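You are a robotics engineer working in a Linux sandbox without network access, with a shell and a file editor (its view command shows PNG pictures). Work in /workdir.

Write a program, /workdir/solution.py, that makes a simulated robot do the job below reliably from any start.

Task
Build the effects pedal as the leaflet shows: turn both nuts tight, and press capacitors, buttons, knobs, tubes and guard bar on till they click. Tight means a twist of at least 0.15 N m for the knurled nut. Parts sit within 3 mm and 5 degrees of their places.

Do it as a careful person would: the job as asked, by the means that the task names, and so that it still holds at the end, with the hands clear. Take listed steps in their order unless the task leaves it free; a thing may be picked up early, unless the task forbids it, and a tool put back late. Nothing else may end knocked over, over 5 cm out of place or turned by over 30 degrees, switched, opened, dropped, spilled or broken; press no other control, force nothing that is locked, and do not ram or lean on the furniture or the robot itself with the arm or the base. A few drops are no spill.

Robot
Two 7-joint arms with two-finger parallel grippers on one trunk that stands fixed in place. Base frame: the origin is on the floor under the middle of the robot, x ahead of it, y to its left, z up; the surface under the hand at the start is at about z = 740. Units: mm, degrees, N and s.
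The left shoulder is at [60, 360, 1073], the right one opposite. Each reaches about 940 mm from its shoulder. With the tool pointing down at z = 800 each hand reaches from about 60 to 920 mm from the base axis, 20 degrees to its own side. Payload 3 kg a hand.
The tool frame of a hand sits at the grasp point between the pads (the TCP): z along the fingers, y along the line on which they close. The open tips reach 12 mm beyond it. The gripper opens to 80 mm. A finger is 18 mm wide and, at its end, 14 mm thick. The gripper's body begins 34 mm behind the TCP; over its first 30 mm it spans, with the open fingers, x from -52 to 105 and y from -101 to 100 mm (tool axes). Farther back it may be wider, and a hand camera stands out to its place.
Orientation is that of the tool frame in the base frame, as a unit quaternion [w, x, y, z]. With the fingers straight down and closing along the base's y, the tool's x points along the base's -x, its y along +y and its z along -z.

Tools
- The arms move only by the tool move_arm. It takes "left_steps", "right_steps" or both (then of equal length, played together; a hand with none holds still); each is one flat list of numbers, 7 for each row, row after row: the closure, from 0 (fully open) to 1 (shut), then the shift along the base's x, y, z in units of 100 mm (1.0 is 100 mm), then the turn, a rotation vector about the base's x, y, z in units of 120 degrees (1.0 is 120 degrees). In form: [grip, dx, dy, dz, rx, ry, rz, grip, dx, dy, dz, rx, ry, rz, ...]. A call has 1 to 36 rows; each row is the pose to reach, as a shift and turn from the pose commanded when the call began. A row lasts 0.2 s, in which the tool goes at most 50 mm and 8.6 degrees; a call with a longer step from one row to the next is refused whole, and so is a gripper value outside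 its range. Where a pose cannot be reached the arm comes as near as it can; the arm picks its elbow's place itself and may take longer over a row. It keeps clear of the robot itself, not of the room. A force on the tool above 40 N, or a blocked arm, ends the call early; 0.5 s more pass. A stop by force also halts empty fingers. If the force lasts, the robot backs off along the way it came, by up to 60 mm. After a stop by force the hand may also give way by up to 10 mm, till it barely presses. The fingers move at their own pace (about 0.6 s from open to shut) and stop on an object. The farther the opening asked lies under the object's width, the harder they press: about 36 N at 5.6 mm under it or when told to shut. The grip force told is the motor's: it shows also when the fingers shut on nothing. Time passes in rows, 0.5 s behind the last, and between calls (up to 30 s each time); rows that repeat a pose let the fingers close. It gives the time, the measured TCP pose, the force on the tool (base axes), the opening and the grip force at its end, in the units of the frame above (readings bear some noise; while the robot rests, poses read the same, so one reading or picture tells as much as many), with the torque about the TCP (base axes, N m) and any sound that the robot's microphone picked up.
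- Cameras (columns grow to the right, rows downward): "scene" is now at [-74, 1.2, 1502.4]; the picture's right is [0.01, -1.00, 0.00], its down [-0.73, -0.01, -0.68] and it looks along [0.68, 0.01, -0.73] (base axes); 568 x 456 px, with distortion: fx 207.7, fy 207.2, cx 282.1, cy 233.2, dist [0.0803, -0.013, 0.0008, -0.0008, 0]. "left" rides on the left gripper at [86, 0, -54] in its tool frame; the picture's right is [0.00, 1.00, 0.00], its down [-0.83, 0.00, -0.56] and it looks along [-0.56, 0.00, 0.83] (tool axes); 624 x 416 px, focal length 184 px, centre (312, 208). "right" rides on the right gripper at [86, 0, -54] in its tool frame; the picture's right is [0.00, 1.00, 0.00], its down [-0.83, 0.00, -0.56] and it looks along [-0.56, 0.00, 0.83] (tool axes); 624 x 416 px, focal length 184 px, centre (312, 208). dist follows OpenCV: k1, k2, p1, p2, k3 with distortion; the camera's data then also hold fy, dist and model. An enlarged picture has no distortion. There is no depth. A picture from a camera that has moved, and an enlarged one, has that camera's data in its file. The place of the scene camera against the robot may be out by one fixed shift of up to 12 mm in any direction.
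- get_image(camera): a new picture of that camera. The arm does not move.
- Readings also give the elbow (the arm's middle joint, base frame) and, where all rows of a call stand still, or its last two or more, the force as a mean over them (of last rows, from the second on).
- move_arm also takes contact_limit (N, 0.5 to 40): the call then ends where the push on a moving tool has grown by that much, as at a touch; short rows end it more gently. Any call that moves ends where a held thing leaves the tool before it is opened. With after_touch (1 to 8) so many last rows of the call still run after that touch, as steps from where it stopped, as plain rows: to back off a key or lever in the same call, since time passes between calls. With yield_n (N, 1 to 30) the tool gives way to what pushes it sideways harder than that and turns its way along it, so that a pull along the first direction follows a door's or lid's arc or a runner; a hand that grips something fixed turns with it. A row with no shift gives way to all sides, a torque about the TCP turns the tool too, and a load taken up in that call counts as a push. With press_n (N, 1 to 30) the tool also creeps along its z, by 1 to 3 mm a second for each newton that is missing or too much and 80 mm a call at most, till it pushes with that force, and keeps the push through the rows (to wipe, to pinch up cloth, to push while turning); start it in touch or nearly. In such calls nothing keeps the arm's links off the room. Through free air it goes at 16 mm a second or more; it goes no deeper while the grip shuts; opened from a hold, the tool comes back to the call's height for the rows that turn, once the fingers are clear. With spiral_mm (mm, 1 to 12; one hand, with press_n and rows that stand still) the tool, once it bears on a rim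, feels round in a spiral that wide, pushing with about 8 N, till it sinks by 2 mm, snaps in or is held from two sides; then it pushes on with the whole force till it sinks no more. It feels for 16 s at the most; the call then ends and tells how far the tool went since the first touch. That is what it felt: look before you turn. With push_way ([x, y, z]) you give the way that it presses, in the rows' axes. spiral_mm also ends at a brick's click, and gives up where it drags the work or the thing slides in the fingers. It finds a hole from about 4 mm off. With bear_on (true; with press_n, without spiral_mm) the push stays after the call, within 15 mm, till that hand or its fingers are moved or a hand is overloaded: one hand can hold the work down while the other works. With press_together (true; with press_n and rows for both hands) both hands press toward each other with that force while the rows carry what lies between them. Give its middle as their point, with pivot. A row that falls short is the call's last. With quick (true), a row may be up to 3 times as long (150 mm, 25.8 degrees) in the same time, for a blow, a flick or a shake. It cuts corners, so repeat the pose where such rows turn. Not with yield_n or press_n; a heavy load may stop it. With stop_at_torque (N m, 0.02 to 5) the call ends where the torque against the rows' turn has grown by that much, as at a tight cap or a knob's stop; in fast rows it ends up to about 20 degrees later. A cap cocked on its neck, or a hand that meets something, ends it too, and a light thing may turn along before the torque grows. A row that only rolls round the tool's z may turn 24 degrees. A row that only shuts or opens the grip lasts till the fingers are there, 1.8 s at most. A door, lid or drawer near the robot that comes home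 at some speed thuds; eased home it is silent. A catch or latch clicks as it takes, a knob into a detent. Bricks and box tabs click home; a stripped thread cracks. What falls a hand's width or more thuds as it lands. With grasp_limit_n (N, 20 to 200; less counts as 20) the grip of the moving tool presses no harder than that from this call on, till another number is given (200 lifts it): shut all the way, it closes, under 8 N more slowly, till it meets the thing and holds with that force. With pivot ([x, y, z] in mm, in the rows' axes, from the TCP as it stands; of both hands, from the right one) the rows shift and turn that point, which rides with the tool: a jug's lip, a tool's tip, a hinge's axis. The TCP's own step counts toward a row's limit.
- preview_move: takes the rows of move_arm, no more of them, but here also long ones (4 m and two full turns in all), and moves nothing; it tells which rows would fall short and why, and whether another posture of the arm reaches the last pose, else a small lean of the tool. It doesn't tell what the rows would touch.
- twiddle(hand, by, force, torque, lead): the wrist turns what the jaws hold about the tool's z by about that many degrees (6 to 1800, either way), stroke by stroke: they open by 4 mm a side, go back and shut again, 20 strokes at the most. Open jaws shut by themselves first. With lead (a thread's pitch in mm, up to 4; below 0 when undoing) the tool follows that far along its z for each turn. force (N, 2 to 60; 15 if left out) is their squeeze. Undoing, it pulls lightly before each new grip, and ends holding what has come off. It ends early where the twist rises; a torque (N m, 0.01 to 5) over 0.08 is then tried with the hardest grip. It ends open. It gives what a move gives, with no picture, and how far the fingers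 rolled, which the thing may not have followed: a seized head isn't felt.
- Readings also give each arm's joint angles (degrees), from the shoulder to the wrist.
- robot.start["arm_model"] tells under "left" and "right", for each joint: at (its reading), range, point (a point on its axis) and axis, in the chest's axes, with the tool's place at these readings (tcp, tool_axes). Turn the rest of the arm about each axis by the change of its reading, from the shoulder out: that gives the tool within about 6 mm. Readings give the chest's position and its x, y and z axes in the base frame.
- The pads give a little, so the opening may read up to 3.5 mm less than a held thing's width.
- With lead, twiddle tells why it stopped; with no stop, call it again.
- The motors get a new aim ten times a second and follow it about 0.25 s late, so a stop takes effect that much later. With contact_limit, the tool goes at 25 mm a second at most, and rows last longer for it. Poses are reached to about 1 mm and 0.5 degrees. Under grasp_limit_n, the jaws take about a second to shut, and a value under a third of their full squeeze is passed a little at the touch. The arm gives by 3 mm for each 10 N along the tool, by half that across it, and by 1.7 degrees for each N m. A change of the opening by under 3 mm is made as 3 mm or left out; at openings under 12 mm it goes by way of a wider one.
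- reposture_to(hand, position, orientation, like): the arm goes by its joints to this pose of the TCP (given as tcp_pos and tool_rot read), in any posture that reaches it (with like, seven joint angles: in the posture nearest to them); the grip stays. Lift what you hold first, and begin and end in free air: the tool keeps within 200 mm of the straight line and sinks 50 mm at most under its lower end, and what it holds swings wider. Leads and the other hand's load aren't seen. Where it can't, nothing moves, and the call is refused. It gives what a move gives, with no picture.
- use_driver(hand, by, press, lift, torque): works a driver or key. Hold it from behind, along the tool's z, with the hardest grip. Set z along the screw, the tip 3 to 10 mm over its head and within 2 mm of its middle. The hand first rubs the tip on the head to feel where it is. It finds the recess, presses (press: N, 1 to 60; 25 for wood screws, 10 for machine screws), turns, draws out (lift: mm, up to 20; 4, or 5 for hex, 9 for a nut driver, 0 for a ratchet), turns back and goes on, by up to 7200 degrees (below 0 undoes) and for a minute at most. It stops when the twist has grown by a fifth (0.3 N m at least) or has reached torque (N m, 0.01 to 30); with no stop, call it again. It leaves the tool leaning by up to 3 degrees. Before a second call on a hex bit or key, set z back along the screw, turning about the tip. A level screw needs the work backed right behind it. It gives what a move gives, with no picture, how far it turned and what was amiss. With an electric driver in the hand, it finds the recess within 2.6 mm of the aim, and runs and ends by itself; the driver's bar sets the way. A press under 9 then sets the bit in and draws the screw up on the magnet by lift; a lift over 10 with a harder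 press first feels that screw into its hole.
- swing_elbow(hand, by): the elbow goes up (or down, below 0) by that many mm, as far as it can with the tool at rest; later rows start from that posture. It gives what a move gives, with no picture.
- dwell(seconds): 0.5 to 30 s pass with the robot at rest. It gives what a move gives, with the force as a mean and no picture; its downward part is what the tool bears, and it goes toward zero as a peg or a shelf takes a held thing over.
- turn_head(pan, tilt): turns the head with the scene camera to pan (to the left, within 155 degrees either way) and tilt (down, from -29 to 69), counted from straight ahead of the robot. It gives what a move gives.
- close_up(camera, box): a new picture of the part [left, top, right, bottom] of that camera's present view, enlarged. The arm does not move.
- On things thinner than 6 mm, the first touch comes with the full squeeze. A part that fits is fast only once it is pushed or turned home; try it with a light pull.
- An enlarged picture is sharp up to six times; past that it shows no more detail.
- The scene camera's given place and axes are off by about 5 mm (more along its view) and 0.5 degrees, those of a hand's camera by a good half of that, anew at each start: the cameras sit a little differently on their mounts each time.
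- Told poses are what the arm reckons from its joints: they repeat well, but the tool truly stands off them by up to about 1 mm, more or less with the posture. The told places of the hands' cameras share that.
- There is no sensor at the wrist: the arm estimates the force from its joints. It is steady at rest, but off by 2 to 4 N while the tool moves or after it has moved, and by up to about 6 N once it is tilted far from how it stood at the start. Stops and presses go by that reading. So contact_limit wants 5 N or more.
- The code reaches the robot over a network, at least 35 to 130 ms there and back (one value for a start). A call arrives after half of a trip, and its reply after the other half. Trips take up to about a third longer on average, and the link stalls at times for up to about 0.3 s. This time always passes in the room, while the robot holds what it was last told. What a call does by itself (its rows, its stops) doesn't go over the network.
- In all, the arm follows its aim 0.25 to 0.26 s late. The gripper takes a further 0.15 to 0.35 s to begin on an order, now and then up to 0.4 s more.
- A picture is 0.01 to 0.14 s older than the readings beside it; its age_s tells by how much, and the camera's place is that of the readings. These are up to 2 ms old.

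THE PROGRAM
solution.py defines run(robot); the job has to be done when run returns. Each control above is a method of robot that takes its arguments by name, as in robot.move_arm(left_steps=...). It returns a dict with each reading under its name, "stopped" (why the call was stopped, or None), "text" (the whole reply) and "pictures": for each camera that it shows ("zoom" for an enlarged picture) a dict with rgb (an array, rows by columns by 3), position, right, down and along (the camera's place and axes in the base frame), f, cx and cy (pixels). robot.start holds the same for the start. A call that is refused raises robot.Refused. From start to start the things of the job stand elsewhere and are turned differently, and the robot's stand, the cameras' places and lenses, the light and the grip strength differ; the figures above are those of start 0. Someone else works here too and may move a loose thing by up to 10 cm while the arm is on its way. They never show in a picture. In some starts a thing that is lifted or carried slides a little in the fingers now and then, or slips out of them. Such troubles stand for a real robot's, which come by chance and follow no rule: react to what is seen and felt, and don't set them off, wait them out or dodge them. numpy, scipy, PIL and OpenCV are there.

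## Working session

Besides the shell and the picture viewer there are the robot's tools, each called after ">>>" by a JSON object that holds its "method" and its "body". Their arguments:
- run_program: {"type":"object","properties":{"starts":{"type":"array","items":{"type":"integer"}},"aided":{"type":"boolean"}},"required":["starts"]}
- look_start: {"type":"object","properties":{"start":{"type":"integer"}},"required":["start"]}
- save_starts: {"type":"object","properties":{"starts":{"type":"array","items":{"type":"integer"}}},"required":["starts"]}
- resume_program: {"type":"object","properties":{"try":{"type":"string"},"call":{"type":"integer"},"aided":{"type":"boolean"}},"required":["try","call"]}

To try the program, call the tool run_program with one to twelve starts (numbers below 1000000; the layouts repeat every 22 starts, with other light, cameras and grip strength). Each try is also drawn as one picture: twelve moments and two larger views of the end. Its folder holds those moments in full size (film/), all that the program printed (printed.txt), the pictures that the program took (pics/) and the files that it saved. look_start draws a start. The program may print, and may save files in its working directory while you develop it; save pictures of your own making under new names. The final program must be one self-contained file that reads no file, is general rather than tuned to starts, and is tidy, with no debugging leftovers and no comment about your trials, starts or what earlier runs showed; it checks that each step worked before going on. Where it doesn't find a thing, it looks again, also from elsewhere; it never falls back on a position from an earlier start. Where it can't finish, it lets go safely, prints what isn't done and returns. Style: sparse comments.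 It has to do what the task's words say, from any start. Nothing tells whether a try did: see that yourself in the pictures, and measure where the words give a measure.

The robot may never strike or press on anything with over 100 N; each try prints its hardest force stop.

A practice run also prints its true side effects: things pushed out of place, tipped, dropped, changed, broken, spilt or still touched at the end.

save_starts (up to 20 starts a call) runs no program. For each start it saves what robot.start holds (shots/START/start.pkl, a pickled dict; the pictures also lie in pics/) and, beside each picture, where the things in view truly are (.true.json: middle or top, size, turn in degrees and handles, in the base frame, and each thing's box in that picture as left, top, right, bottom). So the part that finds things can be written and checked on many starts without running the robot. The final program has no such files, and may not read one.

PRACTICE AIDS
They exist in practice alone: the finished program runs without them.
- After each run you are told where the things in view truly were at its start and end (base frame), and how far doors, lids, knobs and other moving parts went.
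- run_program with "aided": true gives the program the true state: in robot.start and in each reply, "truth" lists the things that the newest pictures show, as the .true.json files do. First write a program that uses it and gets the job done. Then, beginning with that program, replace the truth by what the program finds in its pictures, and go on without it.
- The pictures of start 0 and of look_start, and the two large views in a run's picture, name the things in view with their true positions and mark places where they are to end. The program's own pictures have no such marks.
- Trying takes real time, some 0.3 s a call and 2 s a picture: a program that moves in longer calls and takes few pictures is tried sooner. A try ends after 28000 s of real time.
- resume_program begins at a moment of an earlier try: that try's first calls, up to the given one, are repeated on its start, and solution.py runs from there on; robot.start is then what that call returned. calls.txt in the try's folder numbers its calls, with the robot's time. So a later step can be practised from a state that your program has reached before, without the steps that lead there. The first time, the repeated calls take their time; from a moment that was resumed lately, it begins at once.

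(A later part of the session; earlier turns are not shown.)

>>> {"method": "run_program", "body": {"starts": [101,115,124,125,126,127,128,129,130,131,132,133]}}

```text
start 101: the program ran to its end; ended at 1490 s after 869 calls; force stops 0; side effects: none; picture: runs/035_start101/film.png
truly, at the start (base frame, mm): circuit board middle [654.0, 142.0, 770.0], turned -170.0 degrees; transformer middle [681.0, -207.0, 761.0], turned -1.0 degrees; pedal cover middle [786.0, 276.0, 772.0], turned 170.0 degrees; blue capacitor middle [753.0, 108.0, 756.0], turned 93.0 degrees; blue capacitor middle [588.0, -96.0, 756.0], turned -33.0 degrees; knurled nut middle [876.0, -299.0, 754.0], turned 174.0 degrees; knurled nut middle [888.0, -135.0, 754.0], turned -127.0 degrees; foot button middle [569.0, -3.0, 756.0], turned -128.0 degrees; foot button middle [756.0, -235.0, 756.0], turned 153.0 degrees; cream knob middle [551.0, -160.0, 749.0], turned 86.0 degrees; yellow knob middle [711.0, -257.0, 757.0], turned -146.0 degrees; teal knob middle [645.0, -128.0, 757.0], turned -164.0 degrees; amplifier tube middle [785.0, -124.0, 759.0], turned -136.0 degrees; amplifier tube middle [862.0, -57.0, 759.0], turned -58.0 degrees; guard bar middle [840.0, -240.0, 783.0], turned -90.0 degrees; pedal base middle [755.0, -10.0, 783.0], turned -90.0 degrees
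truly, at the end (base frame, mm): circuit board middle [782.0, -8.0, 787.0], turned -90.0 degrees; transformer middle [723.0, -8.0, 772.0], turned 90.0 degrees; pedal cover middle [756.0, -8.0, 778.0], turned -90.0 degrees; blue capacitor middle [796.0, -61.0, 779.0], turned 108.0 degrees; blue capacitor middle [797.0, 45.0, 779.0], turned -124.0 degrees; knurled nut middle [721.0, 44.0, 802.0], turned 166.0 degrees; knurled nut middle [720.0, -60.0, 802.0], turned -40.0 degrees; foot button middle [721.0, 44.0, 816.0], turned -128.0 degrees; foot button middle [720.0, -60.0, 816.0], turned -162.0 degrees; cream knob middle [764.0, 36.0, 807.0], turned 37.0 degrees; yellow knob middle [763.0, -8.0, 807.0], turned -132.0 degrees; teal knob middle [763.0, -52.0, 807.0], turned 165.0 degrees; amplifier tube middle [796.0, 16.0, 811.0], turned 77.0 degrees; amplifier tube middle [796.0, -32.0, 811.0], turned 115.0 degrees; guard bar middle [796.0, -8.0, 827.0], turned -90.0 degrees
The pedal is built.

start 115: the program ran to its end; ended at 1219 s after 698 calls; force stops 0; side effects: none; picture: runs/035_start115/film.png
truly, at the start (base frame, mm): circuit board middle [600.0, 235.0, 778.0], turned -90.0 degrees; transformer middle [767.0, -130.0, 761.0], turned -3.0 degrees; pedal cover middle [740.0, 235.0, 772.0], turned -90.0 degrees; blue capacitor middle [550.0, 26.0, 756.0], turned -59.0 degrees; blue capacitor middle [579.0, 135.0, 756.0], turned -45.0 degrees; knurled nut middle [686.0, 123.0, 754.0], turned -165.0 degrees; knurled nut middle [592.0, -75.0, 754.0], turned -61.0 degrees; foot button middle [835.0, -65.0, 756.0], turned -71.0 degrees; foot button middle [525.0, -80.0, 756.0], turned -178.0 degrees; cream knob middle [625.0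, -202.0, 757.0], turned 141.0 degrees; yellow knob middle [755.0, -262.0, 757.0], turned -70.0 degrees; teal knob middle [816.0, 52.0, 757.0], turned -85.0 degrees; amplifier tube middle [581.0, -121.0, 759.0], turned -94.0 degrees; amplifier tube middle [683.0, -174.0, 759.0], turned -43.0 degrees; guard bar middle [790.0, -240.0, 783.0], turned -90.0 degrees; pedal base middle [705.0, -10.0, 783.0], turned -90.0 degrees
truly, at the end (base frame, mm): circuit board middle [732.0, -12.0, 787.0], turned -91.0 degrees; transformer middle [672.0, -11.0, 772.0], turned 90.0 degrees; pedal cover middle [706.0, -12.0, 778.0], turned -91.0 degrees; blue capacitor middle [747.0, 41.0, 779.0], turned -134.0 degrees; blue capacitor middle [746.0, -65.0, 779.0], turned 108.0 degrees; knurled nut middle [670.0, 41.0, 802.0], turned 153.0 degrees; knurled nut middle [669.0, -63.0, 802.0], turned -57.0 degrees; foot button middle [669.0, -63.0, 816.0], turned -41.0 degrees; foot button middle [670.0, 41.0, 816.0], turned -178.0 degrees; cream knob middle [714.0, 32.0, 807.0], turned 156.0 degrees; yellow knob middle [713.0, -12.0, 807.0], turned -12.0 degrees; teal knob middle [713.0, -56.0, 807.0], turned -101.0 degrees; amplifier tube middle [747.0, 12.0, 811.0], turned -164.0 degrees; amplifier tube middle [746.0, -36.0, 811.0], turned -44.0 degrees; guard bar middle [746.0, -12.0, 827.0], turned -91.0 degrees
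The pedal is built.

start 124: the program ran to its end; ended at 1239 s after 721 calls; force stops 0; side effects: none; picture: runs/035_start124/film.png
truly, at the start (base frame, mm): circuit board middle [500.0, 235.0, 778.0], turned -90.0 degrees; transformer middle [426.0, 60.0, 761.0], turned 135.0 degrees; pedal cover middle [640.0, 235.0, 772.0], turned -90.0 degrees; blue capacitor middle [557.0, 128.0, 756.0], turned 40.0 degrees; blue capacitor middle [639.0, -190.0, 756.0], turned 91.0 degrees; knurled nut middle [457.0, 120.0, 754.0], turned -40.0 degrees; knurled nut middle [704.0, -94.0, 754.0], turned 100.0 degrees; foot button middle [428.0, -43.0, 756.0], turned 2.0 degrees; foot button middle [703.0, -8.0, 756.0], turned -161.0 degrees; cream knob middle [731.0, -226.0, 757.0], turned 177.0 degrees; yellow knob middle [416.0, -233.0, 757.0], turned -129.0 degrees; teal knob middle [732.0, 129.0, 757.0], turned -60.0 degrees; amplifier tube middle [591.0, -241.0, 759.0], turned 3.0 degrees; amplifier tube middle [498.0, -247.0, 759.0], turned 87.0 degrees; guard bar middle [690.0, -240.0, 783.0], turned -90.0 degrees; pedal base middle [605.0, -10.0, 783.0], turned -90.0 degrees
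truly, at the end (base frame, mm): circuit board middle [633.0, -10.0, 787.0], turned -92.0 degrees; transformer middle [573.0, -7.0, 772.0], turned 88.0 degrees; pedal cover middle [607.0, -9.0, 778.0], turned -92.0 degrees; blue capacitor middle [649.0, 42.0, 779.0], turned 68.0 degrees; blue capacitor middle [645.0, -64.0, 779.0], turned -50.0 degrees; knurled nut middle [572.0, 44.0, 802.0], turned -81.0 degrees; knurled nut middle [569.0, -60.0, 802.0], turned 37.0 degrees; foot button middle [572.0, 44.0, 816.0], turned 16.0 degrees; foot button middle [569.0, -60.0, 816.0], turned 92.0 degrees; cream knob middle [615.0, 34.0, 807.0], turned -111.0 degrees; yellow knob middle [614.0, -10.0, 807.0], turned -117.0 degrees; teal knob middle [612.0, -54.0, 807.0], turned -32.0 degrees; amplifier tube middle [646.0, -35.0, 811.0], turned -45.0 degrees; amplifier tube middle [648.0, 13.0, 811.0], turned -165.0 degrees; guard bar middle [647.0, -10.0, 827.0], turned -92.0 degrees; teal t-shirt middle [879.0, 482.0, 783.0], its own corners (two of the hem, then the upper outer ends) [[971.0, 492.0, 743.0], [868.0, 467.0, 743.0], [962.0, 594.0, 755.0], [947.0, 423.0, 741.0]], the middle of its top edge [769.0, 514.0, 745.0], 12% lying open
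The pedal is built.

start 125: the program ran to its end; ended at 1261 s after 709 calls; force stops 0; side effects: none; picture: runs/035_start125/film.png
truly, at the start (base frame, mm): circuit board middle [564.0, 164.0, 776.0], turned 88.0 degrees; transformer middle [584.0, -156.0, 761.0], turned 165.0 degrees; pedal cover middle [744.0, 260.0, 772.0], turned 83.0 degrees; blue capacitor middle [504.0, -268.0, 747.0], turned -79.0 degrees; blue capacitor middle [825.0, -261.0, 756.0], turned -128.0 degrees; knurled nut middle [645.0, 117.0, 754.0], turned 54.0 degrees; knurled nut middle [545.0, -275.0, 754.0], turned 69.0 degrees; foot button middle [617.0, 9.0, 756.0], turned -103.0 degrees; foot button middle [600.0, -204.0, 756.0], turned -81.0 degrees; cream knob middle [574.0, -32.0, 757.0], turned 130.0 degrees; yellow knob middle [609.0, -292.0, 757.0], turned -113.0 degrees; teal knob middle [516.0, -77.0, 757.0], turned 137.0 degrees; amplifier tube middle [523.0, 39.0, 759.0], turned 158.0 degrees; amplifier tube middle [563.0, -78.0, 759.0], turned -129.0 degrees; guard bar middle [790.0, -240.0, 783.0], turned -90.0 degrees; pedal base middle [705.0, -10.0, 783.0], turned -90.0 degrees
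truly, at the end (base frame, mm): circuit board middle [733.0, -9.0, 787.0], turned -92.0 degrees; transformer middle [673.0, -7.0, 772.0], turned -92.0 degrees; pedal cover middle [707.0, -8.0, 778.0], turned -92.0 degrees; blue capacitor middle [745.0, -63.0, 779.0], turned 39.0 degrees; blue capacitor middle [749.0, 43.0, 779.0], turned -156.0 degrees; knurled nut middle [669.0, -59.0, 802.0], turned 21.0 degrees; knurled nut middle [672.0, 45.0, 802.0], turned 111.0 degrees; foot button middle [672.0, 45.0, 816.0], turned -149.0 degrees; foot button middle [669.0, -59.0, 816.0], turned -68.0 degrees; cream knob middle [715.0, 35.0, 807.0], turned 143.0 degrees; yellow knob middle [714.0, -9.0, 807.0], turned -70.0 degrees; teal knob middle [713.0, -53.0, 807.0], turned 105.0 degrees; amplifier tube middle [748.0, 14.0, 811.0], turned -165.0 degrees; amplifier tube middle [746.0, -34.0, 811.0], turned 89.0 degrees; guard bar middle [747.0, -9.0, 827.0], turned -92.0 degrees
The pedal is built.

start 126: the program ran to its end; ended at 1556 s after 877 calls; force stops 0; side effects: none; picture: runs/035_start126/film.png
truly, at the start (base frame, mm): circuit board middle [600.0, 285.0, 778.0], turned -90.0 degrees; transformer middle [566.0, 164.0, 761.0], turned 81.0 degrees; pedal cover middle [744.0, 319.0, 772.0], turned 139.0 degrees; blue capacitor middle [839.0, -88.0, 756.0], turned 39.0 degrees; blue capacitor middle [814.0, -33.0, 756.0], turned -148.0 degrees; knurled nut middle [582.0, -148.0, 754.0], turned -102.0 degrees; knurled nut middle [517.0, 115.0, 754.0], turned 79.0 degrees; foot button middle [598.0, -60.0, 756.0], turned 147.0 degrees; foot button middle [822.0, 37.0, 756.0], turned 65.0 degrees; cream knob middle [530.0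, -191.0, 757.0], turned 8.0 degrees; yellow knob middle [749.0, -165.0, 757.0], turned -84.0 degrees; teal knob middle [694.0, -148.0, 757.0], turned -180.0 degrees; amplifier tube middle [518.0, -129.0, 759.0], turned -29.0 degrees; amplifier tube middle [590.0, -13.0, 759.0], turned -127.0 degrees; guard bar middle [790.0, -190.0, 783.0], turned -90.0 degrees; pedal base middle [705.0, 40.0, 783.0], turned -90.0 degrees
truly, at the end (base frame, mm): circuit board middle [736.0, 40.0, 787.0], turned -90.0 degrees; transformer middle [675.0, 39.0, 772.0], turned 90.0 degrees; pedal cover middle [710.0, 40.0, 778.0], turned -90.0 degrees; blue capacitor middle [750.0, -13.0, 779.0], turned -14.0 degrees; blue capacitor middle [750.0, 93.0, 779.0], turned -134.0 degrees; knurled nut middle [674.0, -13.0, 802.0], turned -112.0 degrees; knurled nut middle [673.0, 91.0, 802.0], turned 60.0 degrees; foot button middle [673.0, 91.0, 816.0], turned 163.0 degrees; foot button middle [674.0, -13.0, 816.0], turned -9.0 degrees; cream knob middle [717.0, 84.0, 807.0], turned -22.0 degrees; yellow knob middle [717.0, 40.0, 807.0], turned -99.0 degrees; teal knob middle [717.0, -4.0, 807.0], turned -109.0 degrees; amplifier tube middle [750.0, 16.0, 811.0], turned 62.0 degrees; amplifier tube middle [750.0, 64.0, 811.0], turned -162.0 degrees; guard bar middle [750.0, 40.0, 827.0], turned -90.0 degrees
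Setback: the capacitor seems to have moved.
Setback: the capacitor seems to have moved.
Setback: the fingers shut at 18 mm on the capacitor.
Setback: the capacitor seems to have moved.
Setback: the capacitor seems to have moved.
Setback: the fingers shut at 18 mm on the capacitor.
Setback: the capacitor seems to have moved.
Setback: the capacitor seems to have moved.
Setback: the capacitor is not where it was seen.
The pedal is built.

start 127: the program ran to its end; ended at 1382 s after 787 calls; force stops 0; side effects: none; picture: runs/035_start127/film.png
truly, at the start (base frame, mm): circuit board middle [560.0, 268.0, 776.0], turned -34.0 degrees; transformer middle [607.0, 49.0, 761.0], turned 121.0 degrees; pedal cover middle [750.0, 271.0, 772.0], turned 43.0 degrees; blue capacitor middle [527.0, 158.0, 756.0], turned -24.0 degrees; blue capacitor middle [594.0, -191.0, 756.0], turned -89.0 degrees; knurled nut middle [508.0, -103.0, 751.0], turned 173.0 degrees; knurled nut middle [819.0, -84.0, 754.0], turned -105.0 degrees; foot button middle [797.0, -32.0, 756.0], turned 155.0 degrees; foot button middle [685.0, -125.0, 756.0], turned 92.0 degrees; cream knob middle [738.0, -109.0, 757.0], turned 172.0 degrees; yellow knob middle [547.0, -7.0, 757.0], turned -73.0 degrees; teal knob middle [521.0, -161.0, 757.0], turned -53.0 degrees; amplifier tube middle [596.0, -67.0, 759.0], turned 151.0 degrees; amplifier tube middle [714.0, -180.0, 759.0], turned 90.0 degrees; guard bar middle [790.0, -190.0, 783.0], turned -90.0 degrees; pedal base middle [705.0, 40.0, 783.0], turned -90.0 degrees
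truly, at the end (base frame, mm): circuit board middle [731.0, 42.0, 787.0], turned -91.0 degrees; transformer middle [670.0, 42.0, 772.0], turned -91.0 degrees; pedal cover middle [705.0, 42.0, 778.0], turned -91.0 degrees; blue capacitor middle [744.0, -11.0, 779.0], turned 108.0 degrees; blue capacitor middle [746.0, 95.0, 779.0], turned -113.0 degrees; knurled nut middle [669.0, 95.0, 802.0], turned 69.0 degrees; knurled nut middle [668.0, -9.0, 802.0], turned -114.0 degrees; foot button middle [668.0, -9.0, 816.0], turned -176.0 degrees; foot button middle [669.0, 95.0, 816.0], turned 88.0 degrees; cream knob middle [713.0, 86.0, 807.0], turned 97.0 degrees; yellow knob middle [712.0, 42.0, 807.0], turned -58.0 degrees; teal knob middle [711.0, -2.0, 807.0], turned -97.0 degrees; amplifier tube middle [745.0, 66.0, 811.0], turned -164.0 degrees; amplifier tube middle [745.0, 18.0, 811.0], turned 136.0 degrees; guard bar middle [745.0, 42.0, 827.0], turned -91.0 degrees
Setback: the nut is not where it was seen.
Setback: the nut is not where it was seen.
Setback: the button is not where it was seen.
The pedal is built.

start 128: the program ran to its end; ended at 1337 s after 785 calls; force stops 0; side effects: none; picture: runs/035_start128/film.png
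truly, at the start (base frame, mm): circuit board middle [655.0, 117.0, 770.0], turned 4.0 degrees; transformer middle [552.0, 262.0, 757.0], turned 80.0 degrees; pedal cover middle [833.0, 261.0, 772.0], turned 97.0 degrees; blue capacitor middle [547.0, -179.0, 747.0], turned 165.0 degrees; blue capacitor middle [619.0, -165.0, 756.0], turned 80.0 degrees; knurled nut middle [577.0, -267.0, 754.0], turned -92.0 degrees; knurled nut middle [775.0, -124.0, 754.0], turned 26.0 degrees; foot button middle [793.0, -220.0, 756.0], turned -166.0 degrees; foot button middle [696.0, -188.0, 756.0], turned 77.0 degrees; cream knob middle [764.0, -180.0, 757.0], turned 167.0 degrees; yellow knob middle [791.0, -280.0, 757.0], turned -94.0 degrees; teal knob middle [843.0, -149.0, 757.0], turned -120.0 degrees; amplifier tube middle [623.0, -38.0, 759.0], turned 168.0 degrees; amplifier tube middle [600.0, -92.0, 759.0], turned 167.0 degrees; guard bar middle [840.0, -240.0, 783.0], turned -90.0 degrees; pedal base middle [755.0, -10.0, 783.0], turned -90.0 degrees
truly, at the end (base frame, mm): circuit board middle [781.0, -14.0, 787.0], turned -92.0 degrees; transformer middle [720.0, -12.0, 772.0], turned 88.0 degrees; pedal cover middle [754.0, -13.0, 778.0], turned -92.0 degrees; blue capacitor middle [793.0, -68.0, 779.0], turned -113.0 degrees; blue capacitor middle [797.0, 38.0, 779.0], turned -130.0 degrees; knurled nut middle [720.0, 40.0, 802.0], turned -103.0 degrees; knurled nut middle [716.0, -64.0, 802.0], turned -23.0 degrees; foot button middle [720.0, 40.0, 816.0], turned 177.0 degrees; foot button middle [716.0, -64.0, 816.0], turned 90.0 degrees; cream knob middle [763.0, 30.0, 807.0], turned 165.0 degrees; yellow knob middle [762.0, -14.0, 807.0], turned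 -111.0 degrees; teal knob middle [760.0, -58.0, 807.0], turned -152.0 degrees; amplifier tube middle [794.0, -39.0, 811.0], turned 76.0 degrees; amplifier tube middle [796.0, 9.0, 811.0], turned 90.0 degrees; guard bar middle [794.0, -15.0, 827.0], turned -92.0 degrees
The pedal is built.

start 129: the program ran to its end; ended at 1484 s after 919 calls; force stops 0; side effects: none; picture: runs/035_start129/film.png
truly, at the start (base frame, mm): circuit board middle [539.0, 346.0, 774.0], turned -118.0 degrees; transformer middle [522.0, -175.0, 761.0], turned 69.0 degrees; pedal cover middle [744.0, 312.0, 772.0], turned -14.0 degrees; blue capacitor middle [831.0, 155.0, 756.0], turned -58.0 degrees; blue capacitor middle [585.0, 211.0, 756.0], turned -62.0 degrees; knurled nut middle [666.0, -57.0, 754.0], turned -108.0 degrees; knurled nut middle [809.0, 95.0, 754.0], turned -157.0 degrees; foot button middle [516.0, 38.0, 756.0], turned 35.0 degrees; foot button middle [833.0, -1.0, 756.0], turned -57.0 degrees; cream knob middle [833.0, -80.0, 757.0], turned 119.0 degrees; yellow knob middle [614.0, -133.0, 757.0], turned 105.0 degrees; teal knob middle [831.0, -155.0, 757.0], turned 4.0 degrees; amplifier tube middle [565.0, -3.0, 759.0], turned -154.0 degrees; amplifier tube middle [662.0, -121.0, 759.0], turned 51.0 degrees; guard bar middle [790.0, -140.0, 783.0], turned -90.0 degrees; pedal base middle [705.0, 90.0, 783.0], turned -90.0 degrees
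truly, at the end (base frame, mm): circuit board middle [732.0, 90.0, 787.0], turned -91.0 degrees; transformer middle [672.0, 91.0, 772.0], turned 89.0 degrees; pedal cover middle [706.0, 91.0, 778.0], turned -91.0 degrees; blue capacitor middle [747.0, 143.0, 779.0], turned -132.0 degrees; blue capacitor middle [745.0, 37.0, 779.0], turned 130.0 degrees; knurled nut middle [669.0, 39.0, 802.0], turned -123.0 degrees; knurled nut middle [670.0, 143.0, 802.0], turned -70.0 degrees; foot button middle [670.0, 143.0, 816.0], turned 50.0 degrees; foot button middle [669.0, 39.0, 816.0], turned -13.0 degrees; cream knob middle [714.0, 135.0, 807.0], turned 132.0 degrees; yellow knob middle [713.0, 91.0, 807.0], turned 133.0 degrees; teal knob middle [712.0, 47.0, 807.0], turned 108.0 degrees; amplifier tube middle [746.0, 114.0, 811.0], turned -164.0 degrees; amplifier tube middle [746.0, 66.0, 811.0], turned -118.0 degrees; guard bar middle [746.0, 90.0, 827.0], turned -91.0 degrees
Setback: the cream knob does not go into its place.
The pedal is built.

start 130: the program ran to its end; ended at 1374 s after 788 calls; force stops 0; side effects: none; picture: runs/035_start130/film.png
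truly, at the start (base frame, mm): circuit board middle [528.0, 350.0, 777.0], turned 139.0 degrees; transformer middle [758.0, 223.0, 761.0], turned -165.0 degrees; pedal cover middle [690.0, 335.0, 772.0], turned -90.0 degrees; blue capacitor middle [781.0, -133.0, 756.0], turned -28.0 degrees; blue capacitor middle [689.0, -27.0, 756.0], turned 10.0 degrees; knurled nut middle [488.0, -78.0, 754.0], turned -40.0 degrees; knurled nut middle [785.0, -10.0, 754.0], turned 6.0 degrees; foot button middle [580.0, 199.0, 756.0], turned 72.0 degrees; foot button middle [513.0, -123.0, 756.0], turned 89.0 degrees; cream knob middle [784.0, -199.0, 757.0], turned 66.0 degrees; yellow knob middle [522.0, 23.0, 757.0], turned -74.0 degrees; teal knob middle [560.0, 37.0, 757.0], turned 104.0 degrees; amplifier tube middle [636.0, -45.0, 759.0], turned 98.0 degrees; amplifier tube middle [487.0, 67.0, 759.0], turned -164.0 degrees; guard bar middle [740.0, -140.0, 783.0], turned -90.0 degrees; pedal base middle [655.0, 90.0, 783.0], turned -90.0 degrees
truly, at the end (base frame, mm): circuit board middle [682.0, 91.0, 787.0], turned -91.0 degrees; transformer middle [621.0, 91.0, 772.0], turned -91.0 degrees; pedal cover middle [656.0, 90.0, 778.0], turned -91.0 degrees; blue capacitor middle [695.0, 37.0, 779.0], turned 108.0 degrees; blue capacitor middle [697.0, 143.0, 779.0], turned -85.0 degrees; knurled nut middle [619.0, 39.0, 802.0], turned -56.0 degrees; knurled nut middle [620.0, 143.0, 802.0], turned 79.0 degrees; foot button middle [619.0, 39.0, 816.0], turned 85.0 degrees; foot button middle [620.0, 143.0, 816.0], turned 117.0 degrees; cream knob middle [664.0, 135.0, 807.0], turned -83.0 degrees; yellow knob middle [663.0, 91.0, 807.0], turned -120.0 degrees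; teal knob middle [662.0, 47.0, 807.0], turned 179.0 degrees; amplifier tube middle [696.0, 66.0, 811.0], turned -43.0 degrees; amplifier tube middle [696.0, 114.0, 811.0], turned -164.0 degrees; guard bar middle [696.0, 90.0, 827.0], turned -91.0 degrees; teal t-shirt middle [929.0, 582.0, 783.0], its own corners (two of the hem, then the upper outer ends) [[1021.0, 592.0, 743.0], [918.0, 567.0, 743.0], [1012.0, 694.0, 755.0], [997.0, 523.0, 741.0]], the middle of its top edge [819.0, 614.0, 745.0], 12% lying open
The pedal is built.

start 131: the program ran to its end; ended at 1414 s after 722 calls; force stops 0; side effects: none; picture: runs/035_start131/film.png
truly, at the start (base frame, mm): circuit board middle [543.0, 202.0, 776.0], turned 48.0 degrees; transformer middle [773.0, 59.0, 761.0], turned 50.0 degrees; pedal cover middle [690.0, 185.0, 772.0], turned -90.0 degrees; blue capacitor middle [751.0, -198.0, 756.0], turned 99.0 degrees; blue capacitor middle [767.0, -344.0, 756.0], turned -6.0 degrees; knurled nut middle [468.0, -330.0, 754.0], turned 130.0 degrees; knurled nut middle [478.0, -200.0, 754.0], turned -143.0 degrees; foot button middle [588.0, 68.0, 756.0], turned 66.0 degrees; foot button middle [626.0, -189.0, 756.0], turned 0.0 degrees; cream knob middle [668.0, -232.0, 757.0], turned 8.0 degrees; yellow knob middle [552.0, -156.0, 757.0], turned 147.0 degrees; teal knob middle [711.0, -165.0, 757.0], turned -60.0 degrees; amplifier tube middle [581.0, -296.0, 759.0], turned 58.0 degrees; amplifier tube middle [632.0, -229.0, 759.0], turned 52.0 degrees; guard bar middle [740.0, -290.0, 783.0], turned -90.0 degrees; pedal base middle [655.0, -60.0, 783.0], turned -90.0 degrees
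truly, at the end (base frame, mm): circuit board middle [805.0, -52.0, 787.0], turned -120.0 degrees; transformer middle [753.0, -23.0, 772.0], turned 60.0 degrees; pedal cover middle [784.0, -39.0, 778.0], turned -120.0 degrees; blue capacitor middle [844.0, -13.0, 779.0], turned -139.0 degrees; blue capacitor middle [791.0, -105.0, 779.0], turned 100.0 degrees; knurled nut middle [442.0, -320.0, 751.0], turned 80.0 degrees; knurled nut middle [778.0, 24.0, 802.0], turned -173.0 degrees; foot button middle [780.0, 102.0, 756.0], turned 40.0 degrees; foot button middle [697.0, -143.0, 756.0], turned -29.0 degrees; cream knob middle [715.0, -201.0, 757.0], turned -20.0 degrees; yellow knob middle [648.0, -80.0, 757.0], turned 120.0 degrees; teal knob middle [784.0, -162.0, 757.0], turned -88.0 degrees; amplifier tube middle [607.0, -218.0, 759.0], turned 31.0 degrees; amplifier tube middle [684.0, -182.0, 759.0], turned 24.0 degrees; guard bar middle [592.0, -30.0, 752.0], turned 129.0 degrees; blue plug middle [921.0, -547.0, 746.0], turned 90.0 degrees
Setback: the nut slipped out of the right hand.
Setback: the nut slipped out of the right hand.
Setback: the right arm did not get to its place.
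Setback: the nut is not where it was seen.
Setback: the nut is not where it was seen.
Setback: the nut is not where it was seen.
Setback: the nut seems to have moved.
Setback: the nut seems to have moved.
Setback: the fingers shut at 0 mm on the nut.
Setback: the nut seems to have moved.
Setback: the nut seems to have moved.
Setback: the fingers shut at 0 mm on the nut.
Setback: the nut is not where it was seen.
Setback: the nut is not where it was seen.
Setback: the fingers shut at 0 mm on the nut.
Setback: the fingers shut at 0 mm on the nut.
Setback: the nut seems to have moved.
Setback: the nut seems to have moved.
Stopped: the nut could not be fitted.
Not done: nut, button, button, cream knob, yellow knob, teal knob, tube, tube, guard bar

start 132: the program ran to its end; ended at 1405 s after 789 calls; force stops 0; side effects: none; picture: runs/035_start132/film.png
truly, at the start (base frame, mm): circuit board middle [557.0, 211.0, 777.0], turned 63.0 degrees; transformer middle [524.0, -37.0, 761.0], turned 139.0 degrees; pedal cover middle [690.0, 185.0, 772.0], turned -90.0 degrees; blue capacitor middle [772.0, -10.0, 756.0], turned 145.0 degrees; blue capacitor middle [723.0, 53.0, 756.0], turned 123.0 degrees; knurled nut middle [533.0, -301.0, 754.0], turned 96.0 degrees; knurled nut middle [477.0, -332.0, 754.0], turned -31.0 degrees; foot button middle [755.0, -173.0, 756.0], turned 64.0 degrees; foot button middle [672.0, -335.0, 756.0], turned 96.0 degrees; cream knob middle [481.0, -246.0, 757.0], turned -93.0 degrees; yellow knob middle [792.0, -274.0, 757.0], turned -60.0 degrees; teal knob middle [829.0, -319.0, 749.0], turned -103.0 degrees; amplifier tube middle [483.0, -104.0, 759.0], turned -49.0 degrees; amplifier tube middle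 [705.0, -274.0, 759.0], turned 110.0 degrees; guard bar middle [740.0, -290.0, 783.0], turned -90.0 degrees; pedal base middle [655.0, -60.0, 783.0], turned -90.0 degrees
truly, at the end (base frame, mm): circuit board middle [682.0, -62.0, 787.0], turned -90.0 degrees; transformer middle [622.0, -61.0, 772.0], turned 90.0 degrees; pedal cover middle [656.0, -62.0, 778.0], turned -90.0 degrees; blue capacitor middle [696.0, -9.0, 779.0], turned 49.0 degrees; blue capacitor middle [696.0, -115.0, 779.0], turned 132.0 degrees; knurled nut middle [620.0, -9.0, 802.0], turned 112.0 degrees; knurled nut middle [620.0, -113.0, 802.0], turned -22.0 degrees; foot button middle [620.0, -9.0, 816.0], turned 35.0 degrees; foot button middle [620.0, -113.0, 816.0], turned 126.0 degrees; cream knob middle [663.0, -18.0, 807.0], turned -107.0 degrees; yellow knob middle [663.0, -62.0, 807.0], turned 1.0 degrees; teal knob middle [663.0, -106.0, 807.0], turned 142.0 degrees; amplifier tube middle [696.0, -86.0, 811.0], turned -43.0 degrees; amplifier tube middle [696.0, -38.0, 811.0], turned -164.0 degrees; guard bar middle [696.0, -62.0, 827.0], turned -90.0 degrees; blue plug middle [921.0, -547.0, 746.0], turned 90.0 degrees
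Setback: the fingers met something beside the cover.
Setback: the fingers met something beside the teal knob.
The pedal is built.

start 133: the program ran to its end; ended at 1294 s after 717 calls; force stops 0; side effects: none; picture: runs/035_start133/film.png
truly, at the start (base frame, mm): circuit board middle [500.0, 285.0, 778.0], turned -90.0 degrees; transformer middle [507.0, 155.0, 761.0], turned 94.0 degrees; pedal cover middle [632.0, 333.0, 772.0], turned -7.0 degrees; blue capacitor middle [417.0, -181.0, 756.0], turned 68.0 degrees; blue capacitor middle [441.0, 296.0, 756.0], turned 77.0 degrees; knurled nut middle [477.0, -161.0, 754.0], turned 165.0 degrees; knurled nut middle [484.0, -70.0, 754.0], turned -158.0 degrees; foot button middle [398.0, -57.0, 751.0], turned -92.0 degrees; foot button middle [717.0, -59.0, 756.0], turned -133.0 degrees; cream knob middle [707.0, 85.0, 757.0], turned 130.0 degrees; yellow knob middle [627.0, -204.0, 757.0], turned -153.0 degrees; teal knob middle [627.0, -62.0, 757.0], turned -177.0 degrees; amplifier tube middle [511.0, 81.0, 759.0], turned -154.0 degrees; amplifier tube middle [741.0, -114.0, 759.0], turned 153.0 degrees; guard bar middle [690.0, -190.0, 783.0], turned -90.0 degrees; pedal base middle [605.0, 40.0, 783.0], turned -90.0 degrees
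truly, at the end (base frame, mm): circuit board middle [633.0, 42.0, 787.0], turned -91.0 degrees; transformer middle [573.0, 42.0, 772.0], turned 89.0 degrees; pedal cover middle [607.0, 42.0, 778.0], turned -91.0 degrees; blue capacitor middle [648.0, 95.0, 779.0], turned 68.0 degrees; knurled nut middle [570.0, -9.0, 802.0], turned 147.0 degrees; knurled nut middle [572.0, 95.0, 802.0], turned -162.0 degrees; foot button middle [572.0, 95.0, 816.0], turned -89.0 degrees; foot button middle [570.0, -9.0, 816.0], turned -148.0 degrees; cream knob middle [615.0, 86.0, 807.0], turned 10.0 degrees; yellow knob middle [614.0, 42.0, 807.0], turned -79.0 degrees; teal knob middle [614.0, -2.0, 807.0], turned -162.0 degrees; amplifier tube middle [647.0, 18.0, 811.0], turned -4.0 degrees; amplifier tube middle [648.0, 66.0, 811.0], turned -163.0 degrees; guard bar middle [647.0, 42.0, 827.0], turned -91.0 degrees; teal t-shirt middle [879.0, 532.0, 783.0], its own corners (two of the hem, then the upper outer ends) [[971.0, 542.0, 743.0], [868.0, 517.0, 743.0], [962.0, 644.0, 755.0], [947.0, 473.0, 741.0]], the middle of its top edge [769.0, 564.0, 745.0], 12% lying open; purple plug middle [871.0, -517.0, 746.0], turned 90.0 degrees
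The pedal is built.
```

View /workdir/runs/035_start131/film.png

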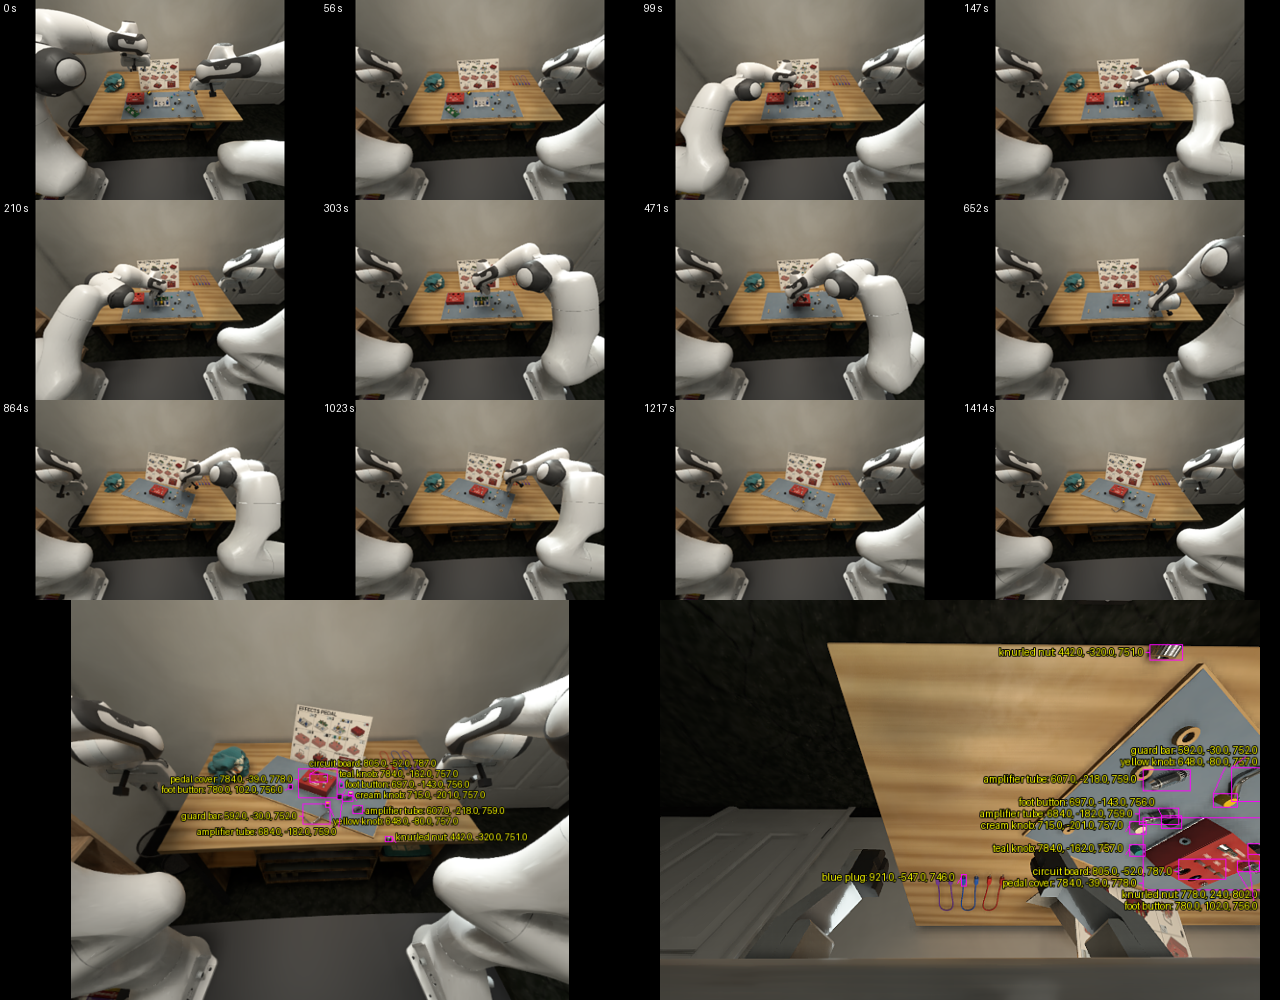

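```bash
cd /workdir; ls runs/035_start131/film; cat runs/035_start131/printed.txt | head -8; awk 'NR>=215 && NR<=520' runs/035_start131/calls.txt | sed 's/ s move_arm/m/; s/ s close_up/C/' | tr '\n' ';'; cat src/30_arms.py
```

```text
00_0s.png
01_56s.png
02_99s.png
03_147s.png
04_210s.png
05_303s.png
06_471s.png
07_652s.png
08_864s.png
09_1023s.png
10_1217s.png
11_1414s.png
Setback: the nut slipped out of the right hand.
Setback: the nut slipped out of the right hand.
Setback: the right arm did not get to its place.
Setback: the nut is not where it was seen.
Setback: the nut is not where it was seen.
Setback: the nut is not where it was seen.
Setback: the nut seems to have moved.
Setback: the nut seems to have moved.
215 336.4m;216 337.8m;217 339.1m;218 340.6m;219 344.6m;220 344.7C;221 345.0C;222 346.8m;223 346.8C;224 347.9m;225 348.8m;226 349.8m;227 355.2m;228 356.9m;229 359.1m;230 359.1C;231 364.6m;232 366.2m;233 368.9m;234 368.9C;235 371.8m;236 371.8C;237 372.8m;238 374.0m;239 374.9m;240 375.8m;241 377.4m;242 378.9m;243 380.3m;244 381.8m;245 384.9m;246 384.9C;247 385.2C;248 386.8m;249 386.8C;250 386.9C;251 388.2m;252 389.2m;253 390.1m;254 392.3m;255 393.6m;256 398.4m;257 400.1m;258 405.2m;259 409.7m;260 411.8m;261 417.0m;262 420.7m;263 422.5m;264 427.6m;265 431.3m;266 432.9m;267 438.0m;268 441.8m;269 443.5m;270 449.4m;271 453.1m;272 455.4m;273 460.6m;274 464.3m;275 466.3m;276 471.4m;277 475.9m;278 478.2m;279 483.3m;280 487.1m;281 488.8m;282 494.0m;283 498.5m;284 500.6m;285 505.7m;286 509.4m;287 511.2m;288 516.3m;289 520.1m;290 521.6m;291 526.7m;292 530.5m;293 532.2m;294 538.1m;295 541.9m;296 544.2m;297 549.3m;298 553.0m;299 555.0m;300 560.1m;301 563.9m;302 565.4m;303 570.6m;304 574.3m;305 576.0m;306 577.8m;307 579.5m;308 581.8m;309 583.5m;310 585.2m;311 587.0m;312 588.7m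;313 591.9m;314 593.8m;315 594.8m;316 595.7m;317 596.6m;318 597.6m;319 598.5m;320 599.4m;321 600.4m;322 602.3m;323 604.5m;324 604.5C;325 607.4m;326 607.5C;327 610.2m;328 610.2C;329 611.2m;330 612.4m;331 613.3m;332 614.3m;333 615.8m;334 617.3m;335 618.7m;336 620.0m;337 622.5m;338 622.5C;339 626.1m;340 629.2m;341 629.2C;342 629.3C;343 629.4C;344 629.4C;345 632.9m;346 635.4m;347 635.5C;348 635.5C;349 635.5C;350 635.6C;351 651.6m;352 651.6C;353 654.4m;354 654.4C;355 655.4m;356 656.6m;357 657.5m;358 658.5m;359 660.0m;360 661.5m;361 662.9m;362 664.6m;363 667.2m;364 667.2C;365 670.8m;366 674.0m;367 674.0C;368 674.0C;369 674.1C;370 674.1C;371 677.6m;372 680.3m;373 680.3C;374 680.4C;375 680.4C;376 680.5C;377 696.2m;378 699.4m;379 699.4C;380 699.5C;381 699.5C;382 699.5C;383 702.9m;384 705.4m;385 705.5C;386 705.5C;387 705.6C;388 705.6C;389 727.0m;390 727.0C;391 731.5m;392 732.7m;393 734.2m;394 735.4m;395 738.6m;396 740.1m;397 740.2C;398 742.8m;399 742.8C;400 744.9m;401 744.9C;402 748.7m;403 751.9m;404 751.9C;405 752.0C;406 752.0C;407 752.0C;408 755.5m;409 758.2m;410 758.2C;411 758.3C;412 758.3C;413 758.4C;414 773.3m;415 776.2m;416 776.3C;417 776.3C;418 776.4C;419 776.4C;420 779.9m;421 782.6m;422 782.6C;423 782.7C;424 782.7C;425 782.8C;426 803.2m;427 803.2C;428 805.7m;429 805.8C;430 809.5m;431 812.8m;432 812.8C;433 812.8C;434 812.9C;435 812.9C;436 816.4m;437 818.9m;438 818.9C;439 819.0C;440 819.0C;441 819.1C;442 833.6m;443 836.6m;444 836.6C;445 836.7C;446 836.7C;447 836.8C;448 840.1m;449 842.6m;450 842.7C;451 842.7C;452 842.8C;453 842.8C;454 864.0m;455 864.1C;456 868.4m;457 868.4C;458 872.1m;459 872.1C;460 876.0m;461 879.1m;462 879.2C;463 879.2C;464 879.3C;465 879.3C;466 882.7m;467 885.3m;468 885.3C;469 885.4C;470 885.4C;471 885.5C;472 902.0m;473 904.9m;474 905.0C;475 905.0C;476 905.0C;477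 905.1C;478 908.5m;479 911.2m;480 911.3C;481 911.3C;482 911.4C;483 911.4C;484 929.9m;485 930.0C;486 934.7m;487 934.7C;488 937.8m;489 937.9C;490 942.0m;491 942.0C;492 945.3m;493 945.3C;494 949.4m;495 949.5C;496 950.5m;497 951.4m;498 952.4m;499 953.3m;500 955.9m;501 957.4m;502 958.9m;503 960.7m;504 963.3m;505 963.4C;506 967.2m;507 970.4m;508 970.4C;509 970.5C;510 970.5C;511 970.6C;512 974.0m;513 976.6m;514 976.6C;515 976.7C;516 976.7C;517 976.8C;518 993.0m;519 996.0m;520 996.0C;

# ---------------------------------------------------------------- the arms

DOWN = np.diag([-1.0, 1.0, -1.0])
TIP, PAD, FINGER = 12.1, 8.75, 14.1
EYE = vec(85.7, 0, -53.8)


class Trouble(Exception):
    """Something went otherwise than planned."""


class Lost(Trouble):
    """Things are no longer where they were seen."""


class Stuck(Exception):
    """The job can't be finished."""


def downward(yaw):
    return turn(Z, yaw) @ DOWN


def hand_solids(width):
    steps = ((0, FINGER, -6.4, TIP), (8, 20, -15, -6.4), (9, 26, -34, -15))
    fingers = [Box((-PAD, PAD), (s * (width / 2 + a), s * (width / 2 + b)), (lo, hi))
               for s in (-1, 1) for a, b, lo, hi in steps]
    return fingers + [Box((-12, 12), (-101, 101), (-50, -34)), Box((-20, 20), (-101, 101), (-110, -50))]


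def wrist_solids():
    return [Box((-52, 0), (-18, 18), (-90, -42)), Box((70, 106), (-13, 13), (-88, -44)), Post(48, (-135, -110)),
            Post(88, (-260, -135))]


@cache
def finger_points(width):
    levels = ((TIP, 4.5, 0, FINGER), (10.8, 7.4, 0, FINGER), (7.5, PAD, 0, FINGER), (3, PAD, 0, FINGER),
              (-2, PAD, 0, FINGER), (-7, PAD, 0, 15), (-14, 10, 12, 20), (-22, 11, 10, 26), (-29, 11, 10, 26))
    return vec(*[(u * x, s * (width / 2 + y), z) for z, x, a, b in levels for s in (-1, 1)
                 for u in (-1, -0.35, 0.35, 1) for y in np.linspace(a, b, 4)])


def body_points():
    levels = ((11, -34, 88), (14, -46, 100), (16, -56, 101), (18, -66, 101), (20, -78, 101), (22, -89, 101), (23, -100, 101))
    P = [(s * x, y, z) for x, z, end in levels for s in (-1, 1) for y in np.linspace(-end, end, 19)]
    P += [(0, y, -34) for y in np.linspace(-88, 88, 19)] + [(0, s * end, z) for _, z, end in levels for s in (-1, 1)]
    P += list(grid((-28, -40, -52), (-18, -6, 6, 18), (-42, -58, -74, -90)))
    camera = ((88, -44), (79, -51), (70, -58), (97, -58), (84, -66), (106, -72), (60, -72), (48, -77), (36, -82))
    P += [(x, y, z) for x, z in camera for y in (-13, 0, 13)]
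    P += [r * heading(a) + z * Z for r, z in ((48, -110), (88, -135), (60, -200)) for a in range(0, 360, 15)]
    return vec(*P)


BODY = body_points()


class Arm:
    def __init__(self, rig, name):
        self.rig, self.robot, self.name = rig, rig.robot, name
        self.side = 1 if name == "left" else -1
        start = self.robot.start
        chest = Pose(start["chest position"], np.array(start["chest axes"]).T)
        self.shoulder = chest @ start["arm_model"][name]["point"][0]
        self.lens = start["pictures"][name]
        axes = Rotation.from_matrix(vec(*(self.lens[key] for key in ("right", "down", "along"))).T)
        self.mount = Mount(self.pose.inv @ Pose(self.lens["position"], axes.as_matrix()))
        self.opening, self.squeeze, self.parked = 80.0, 200, False
        self.load = self.grasp = self.in_hand = self.origin = None
        self.failures, self.balks = [], 0

    def reading(self, key):
        return self.rig.state[f"{self.name}_{key}"]

    @property
    def pose(self):
        w, x, y, z = self.reading("tool_rot")
        return Pose(self.reading("tcp_pos"), Rotation.from_quat([x, y, z, w]).as_matrix())

    @property
    def width(self):
        return float(self.reading("width"))

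    @property
    def force(self):
        return np.array(self.reading("contact_force"), float)

    @property
    def wound(self):
        """How far the last joint is from the middle of its range, counted like a yaw."""
        return self.side * (self.reading("joint angles")[6] + 45)

    def azimuth(self, p):
        return bearing(p - self.shoulder)

    def wrist(self, pose):
        """The tool's lean, its yaw, and how far that yaw is from the middle of the last joint's range."""
        tilt, azimuth = swing(-Z, pose.axis), self.azimuth(pose.p - 207 * pose.axis)
        lean, bias = rotvec(tilt), 0.2 * self.wound
        middle = azimuth - 45 * self.side - 0.9 * lean @ heading(azimuth)
        off = wrap(bearing(-(tilt.T @ pose.R)[:, 0]) - middle - bias) + bias
        return lean, middle + off, off

    def slack(self, pose):
        """How much further the arm could stretch, in mm."""
        d = pose.p - 207 * pose.axis - self.shoulder
        along = d @ pose.axis
        return 719 - np.hypot(along, norm(d - along * pose.axis) - 88)

    def strain(self, pose):
        """How awkward the pose is for the arm; infinite if it is out of reach."""
        if pose.axis[2] > -0.5 or not 4 < (slack := self.slack(pose)) < 500:
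            return np.inf
        twist, across = abs(self.wrist(pose)[2]), -self.side * pose.p[1]
        if twist > 142 or across > 320:
            return np.inf
        return float(3 * ramp(slack, 35, 0) + 3 * ramp(slack, 450, 500) + twist / 150 + 3 * ramp(twist, 110, 142)
                     + 6 * ramp(across, 60, 320) + 3 * (1 + pose.axis[2]))

    def dread(self, pose):
        """A cost for each time that the arm has failed at much the same pose."""
        return 5 * sum(norm(gap[:3]) < 15 and norm(gap[3:]) < 14 for gap in map(pose.gap, self.failures))

    def between(self, a, b, shares):
        (lean0, yaw0, _), (lean1, yaw1, _) = self.wrist(a), self.wrist(b)
        return [Pose(a.p + s * (b.p - a.p), spin(lean0 + s * (lean1 - lean0)) @ downward(yaw0 + s * (yaw1 - yaw0)))
                for s in shares]

    def leg(self, a, b, step):
        (lean0, yaw0, _), (lean1, yaw1, _) = self.wrist(a), self.wrist(b)
        n = max(norm(b.p - a.p) / step, (norm(lean1 - lean0) + 1.1 * abs(yaw1 - yaw0)) / 8)
        pace = np.ones(int(np.ceil(n + 1e-6)))
        if n > 2 and step > 10:
            pace = np.r_[0.5, pace[1:], 0.5]
        return self.between(a, b, np.cumsum(pace) / pace.sum())

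    def rows(self, poses):
        start = self.pose
        return [float(v) for pose in poses for v in (1 - self.opening / 80, *(start.gap(pose) / np.repeat([100, 120], 3)))]

    def play(self, poses, **options):
        self.parked = False
        reply = self.rig.call("move_arm", **{self.name + "_steps": self.rows(poses)}, **options)
        for arm in self.rig.arms:
            if arm.load and (arm.width < 0.7 * arm.grasp.least or arm is self and "left the tool" in reply["text"]):
                name, arm.load = arm.load.kind.name, None
                raise Lost(f"the {name} slipped out of the {arm.name} hand")
        return reply

    def path(self, goals, step):
        stops = [self.pose, *goals]
        return [pose for a, b in zip(stops, goals) for pose in self.leg(a, b, step)]

    def move(self, *goals, step=45, **options):
        """Goes through the goals; tells whether it got to the last one unstopped."""
        path = self.path(goals, step)
        while path:
            n = 1
            while n < min(35, len(path)) and norm(self.pose.gap(path[n])[3:]) < 160:
                n += 1
            rows, path = path[:n], path[n:]
            reply = self.play(rows + rows[-1:], **options)
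            miss = self.pose.gap(rows[-1])
            if reply["stopped"] or norm(miss[:3]) > 4 or norm(miss[3:]) > 1.5:
                return False
        return True

    def approach(self, goal, way=-Z, stages=(5, 2, 0)):
        """Nears a goal along one way in stages, each of which works off what the joints' friction has left."""
        for short in stages:
            self.move(goal.shifted(-short * way), step=20)

    @property
    def twisted(self):
        return abs(self.reading("joint angles")[2]) > 70

    def untwist(self):
        """Brings the elbow back up over the line from the shoulder to the hand."""
        like = [-self.side * self.azimuth(self.pose.p), 5, 0, 130, 0, 50, 0]
        try:
            self.rig.call("reposture_to", hand=self.name, position=list(self.reading("tcp_pos")),
                          orientation=list(self.reading("tool_rot")), like=like)
        except Trouble:
            self.rig.call("swing_elbow", hand=self.name, by=150)

    def roll(self, p, off):
        """Turns the tool, upright at a point, to a place in the last joint's range."""
        _, yaw, before = self.wrist(self.pose)
        self.move(Pose(p, downward(yaw - before + off)))

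    def grip(self, opening, squeeze=200):
        self.opening = float(np.clip(opening, 0, 80))
        options = {"grasp_limit_n": squeeze} if squeeze != self.squeeze else {}
        self.squeeze = squeeze
        self.play([self.pose] * 3, **options)
        return self.width

    def look(self, points, margin=0.0):
        """An enlarged picture that takes in the points."""
        height, width = self.lens["rgb"].shape[:2]
        v = (self.pose @ self.mount.pose).inv @ np.reshape(points, (-1, 3))
        depth = np.maximum(v[:, 2:], 30)
        uv = vec(self.lens["cx"], self.lens["cy"]) + self.lens["f"] * v[:, :2] / depth
        pad = self.lens["f"] * margin / depth * np.linalg.norm(v, axis=1, keepdims=True) / depth
        lo, hi, full = (uv - pad).min(0), (uv + pad).max(0), vec(width, height)
        size = full * np.clip(((hi - lo) / full).max(), 1 / 6, 1)
        corner = np.clip((lo + hi - size) / 2, 0, full - size)
        reply = self.rig.call("close_up", camera=self.name, box=[int(round(v)) for v in (*corner, *(corner + size))])
        blinds = [(arm.pose, hand_solids(arm.width)) for arm in self.rig.arms]
        picture = Picture(reply["pictures"]["zoom"], self.mount, self.pose, blinds)
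        note_picture(picture, self)  #DEV
        return picture


class Rig:
    def __init__(self, robot):
        self.robot, self.state, self.heard = robot, dict(robot.start), ""
        self.arms = self.left, self.right = Arm(self, "left"), Arm(self, "right")

    def other(self, arm):
        return self.right if arm is self.left else self.left

    def call(self, tool, **arguments):
        try:
            reply = getattr(self.robot, tool)(**arguments)
        except self.robot.Refused as refusal:
            raise Trouble(f"{tool} was refused: {refusal}") from refusal
        self.state.update(reply)
        self.heard += reply["text"]
        note_call(tool, arguments, reply)  #DEV
        return reply
```

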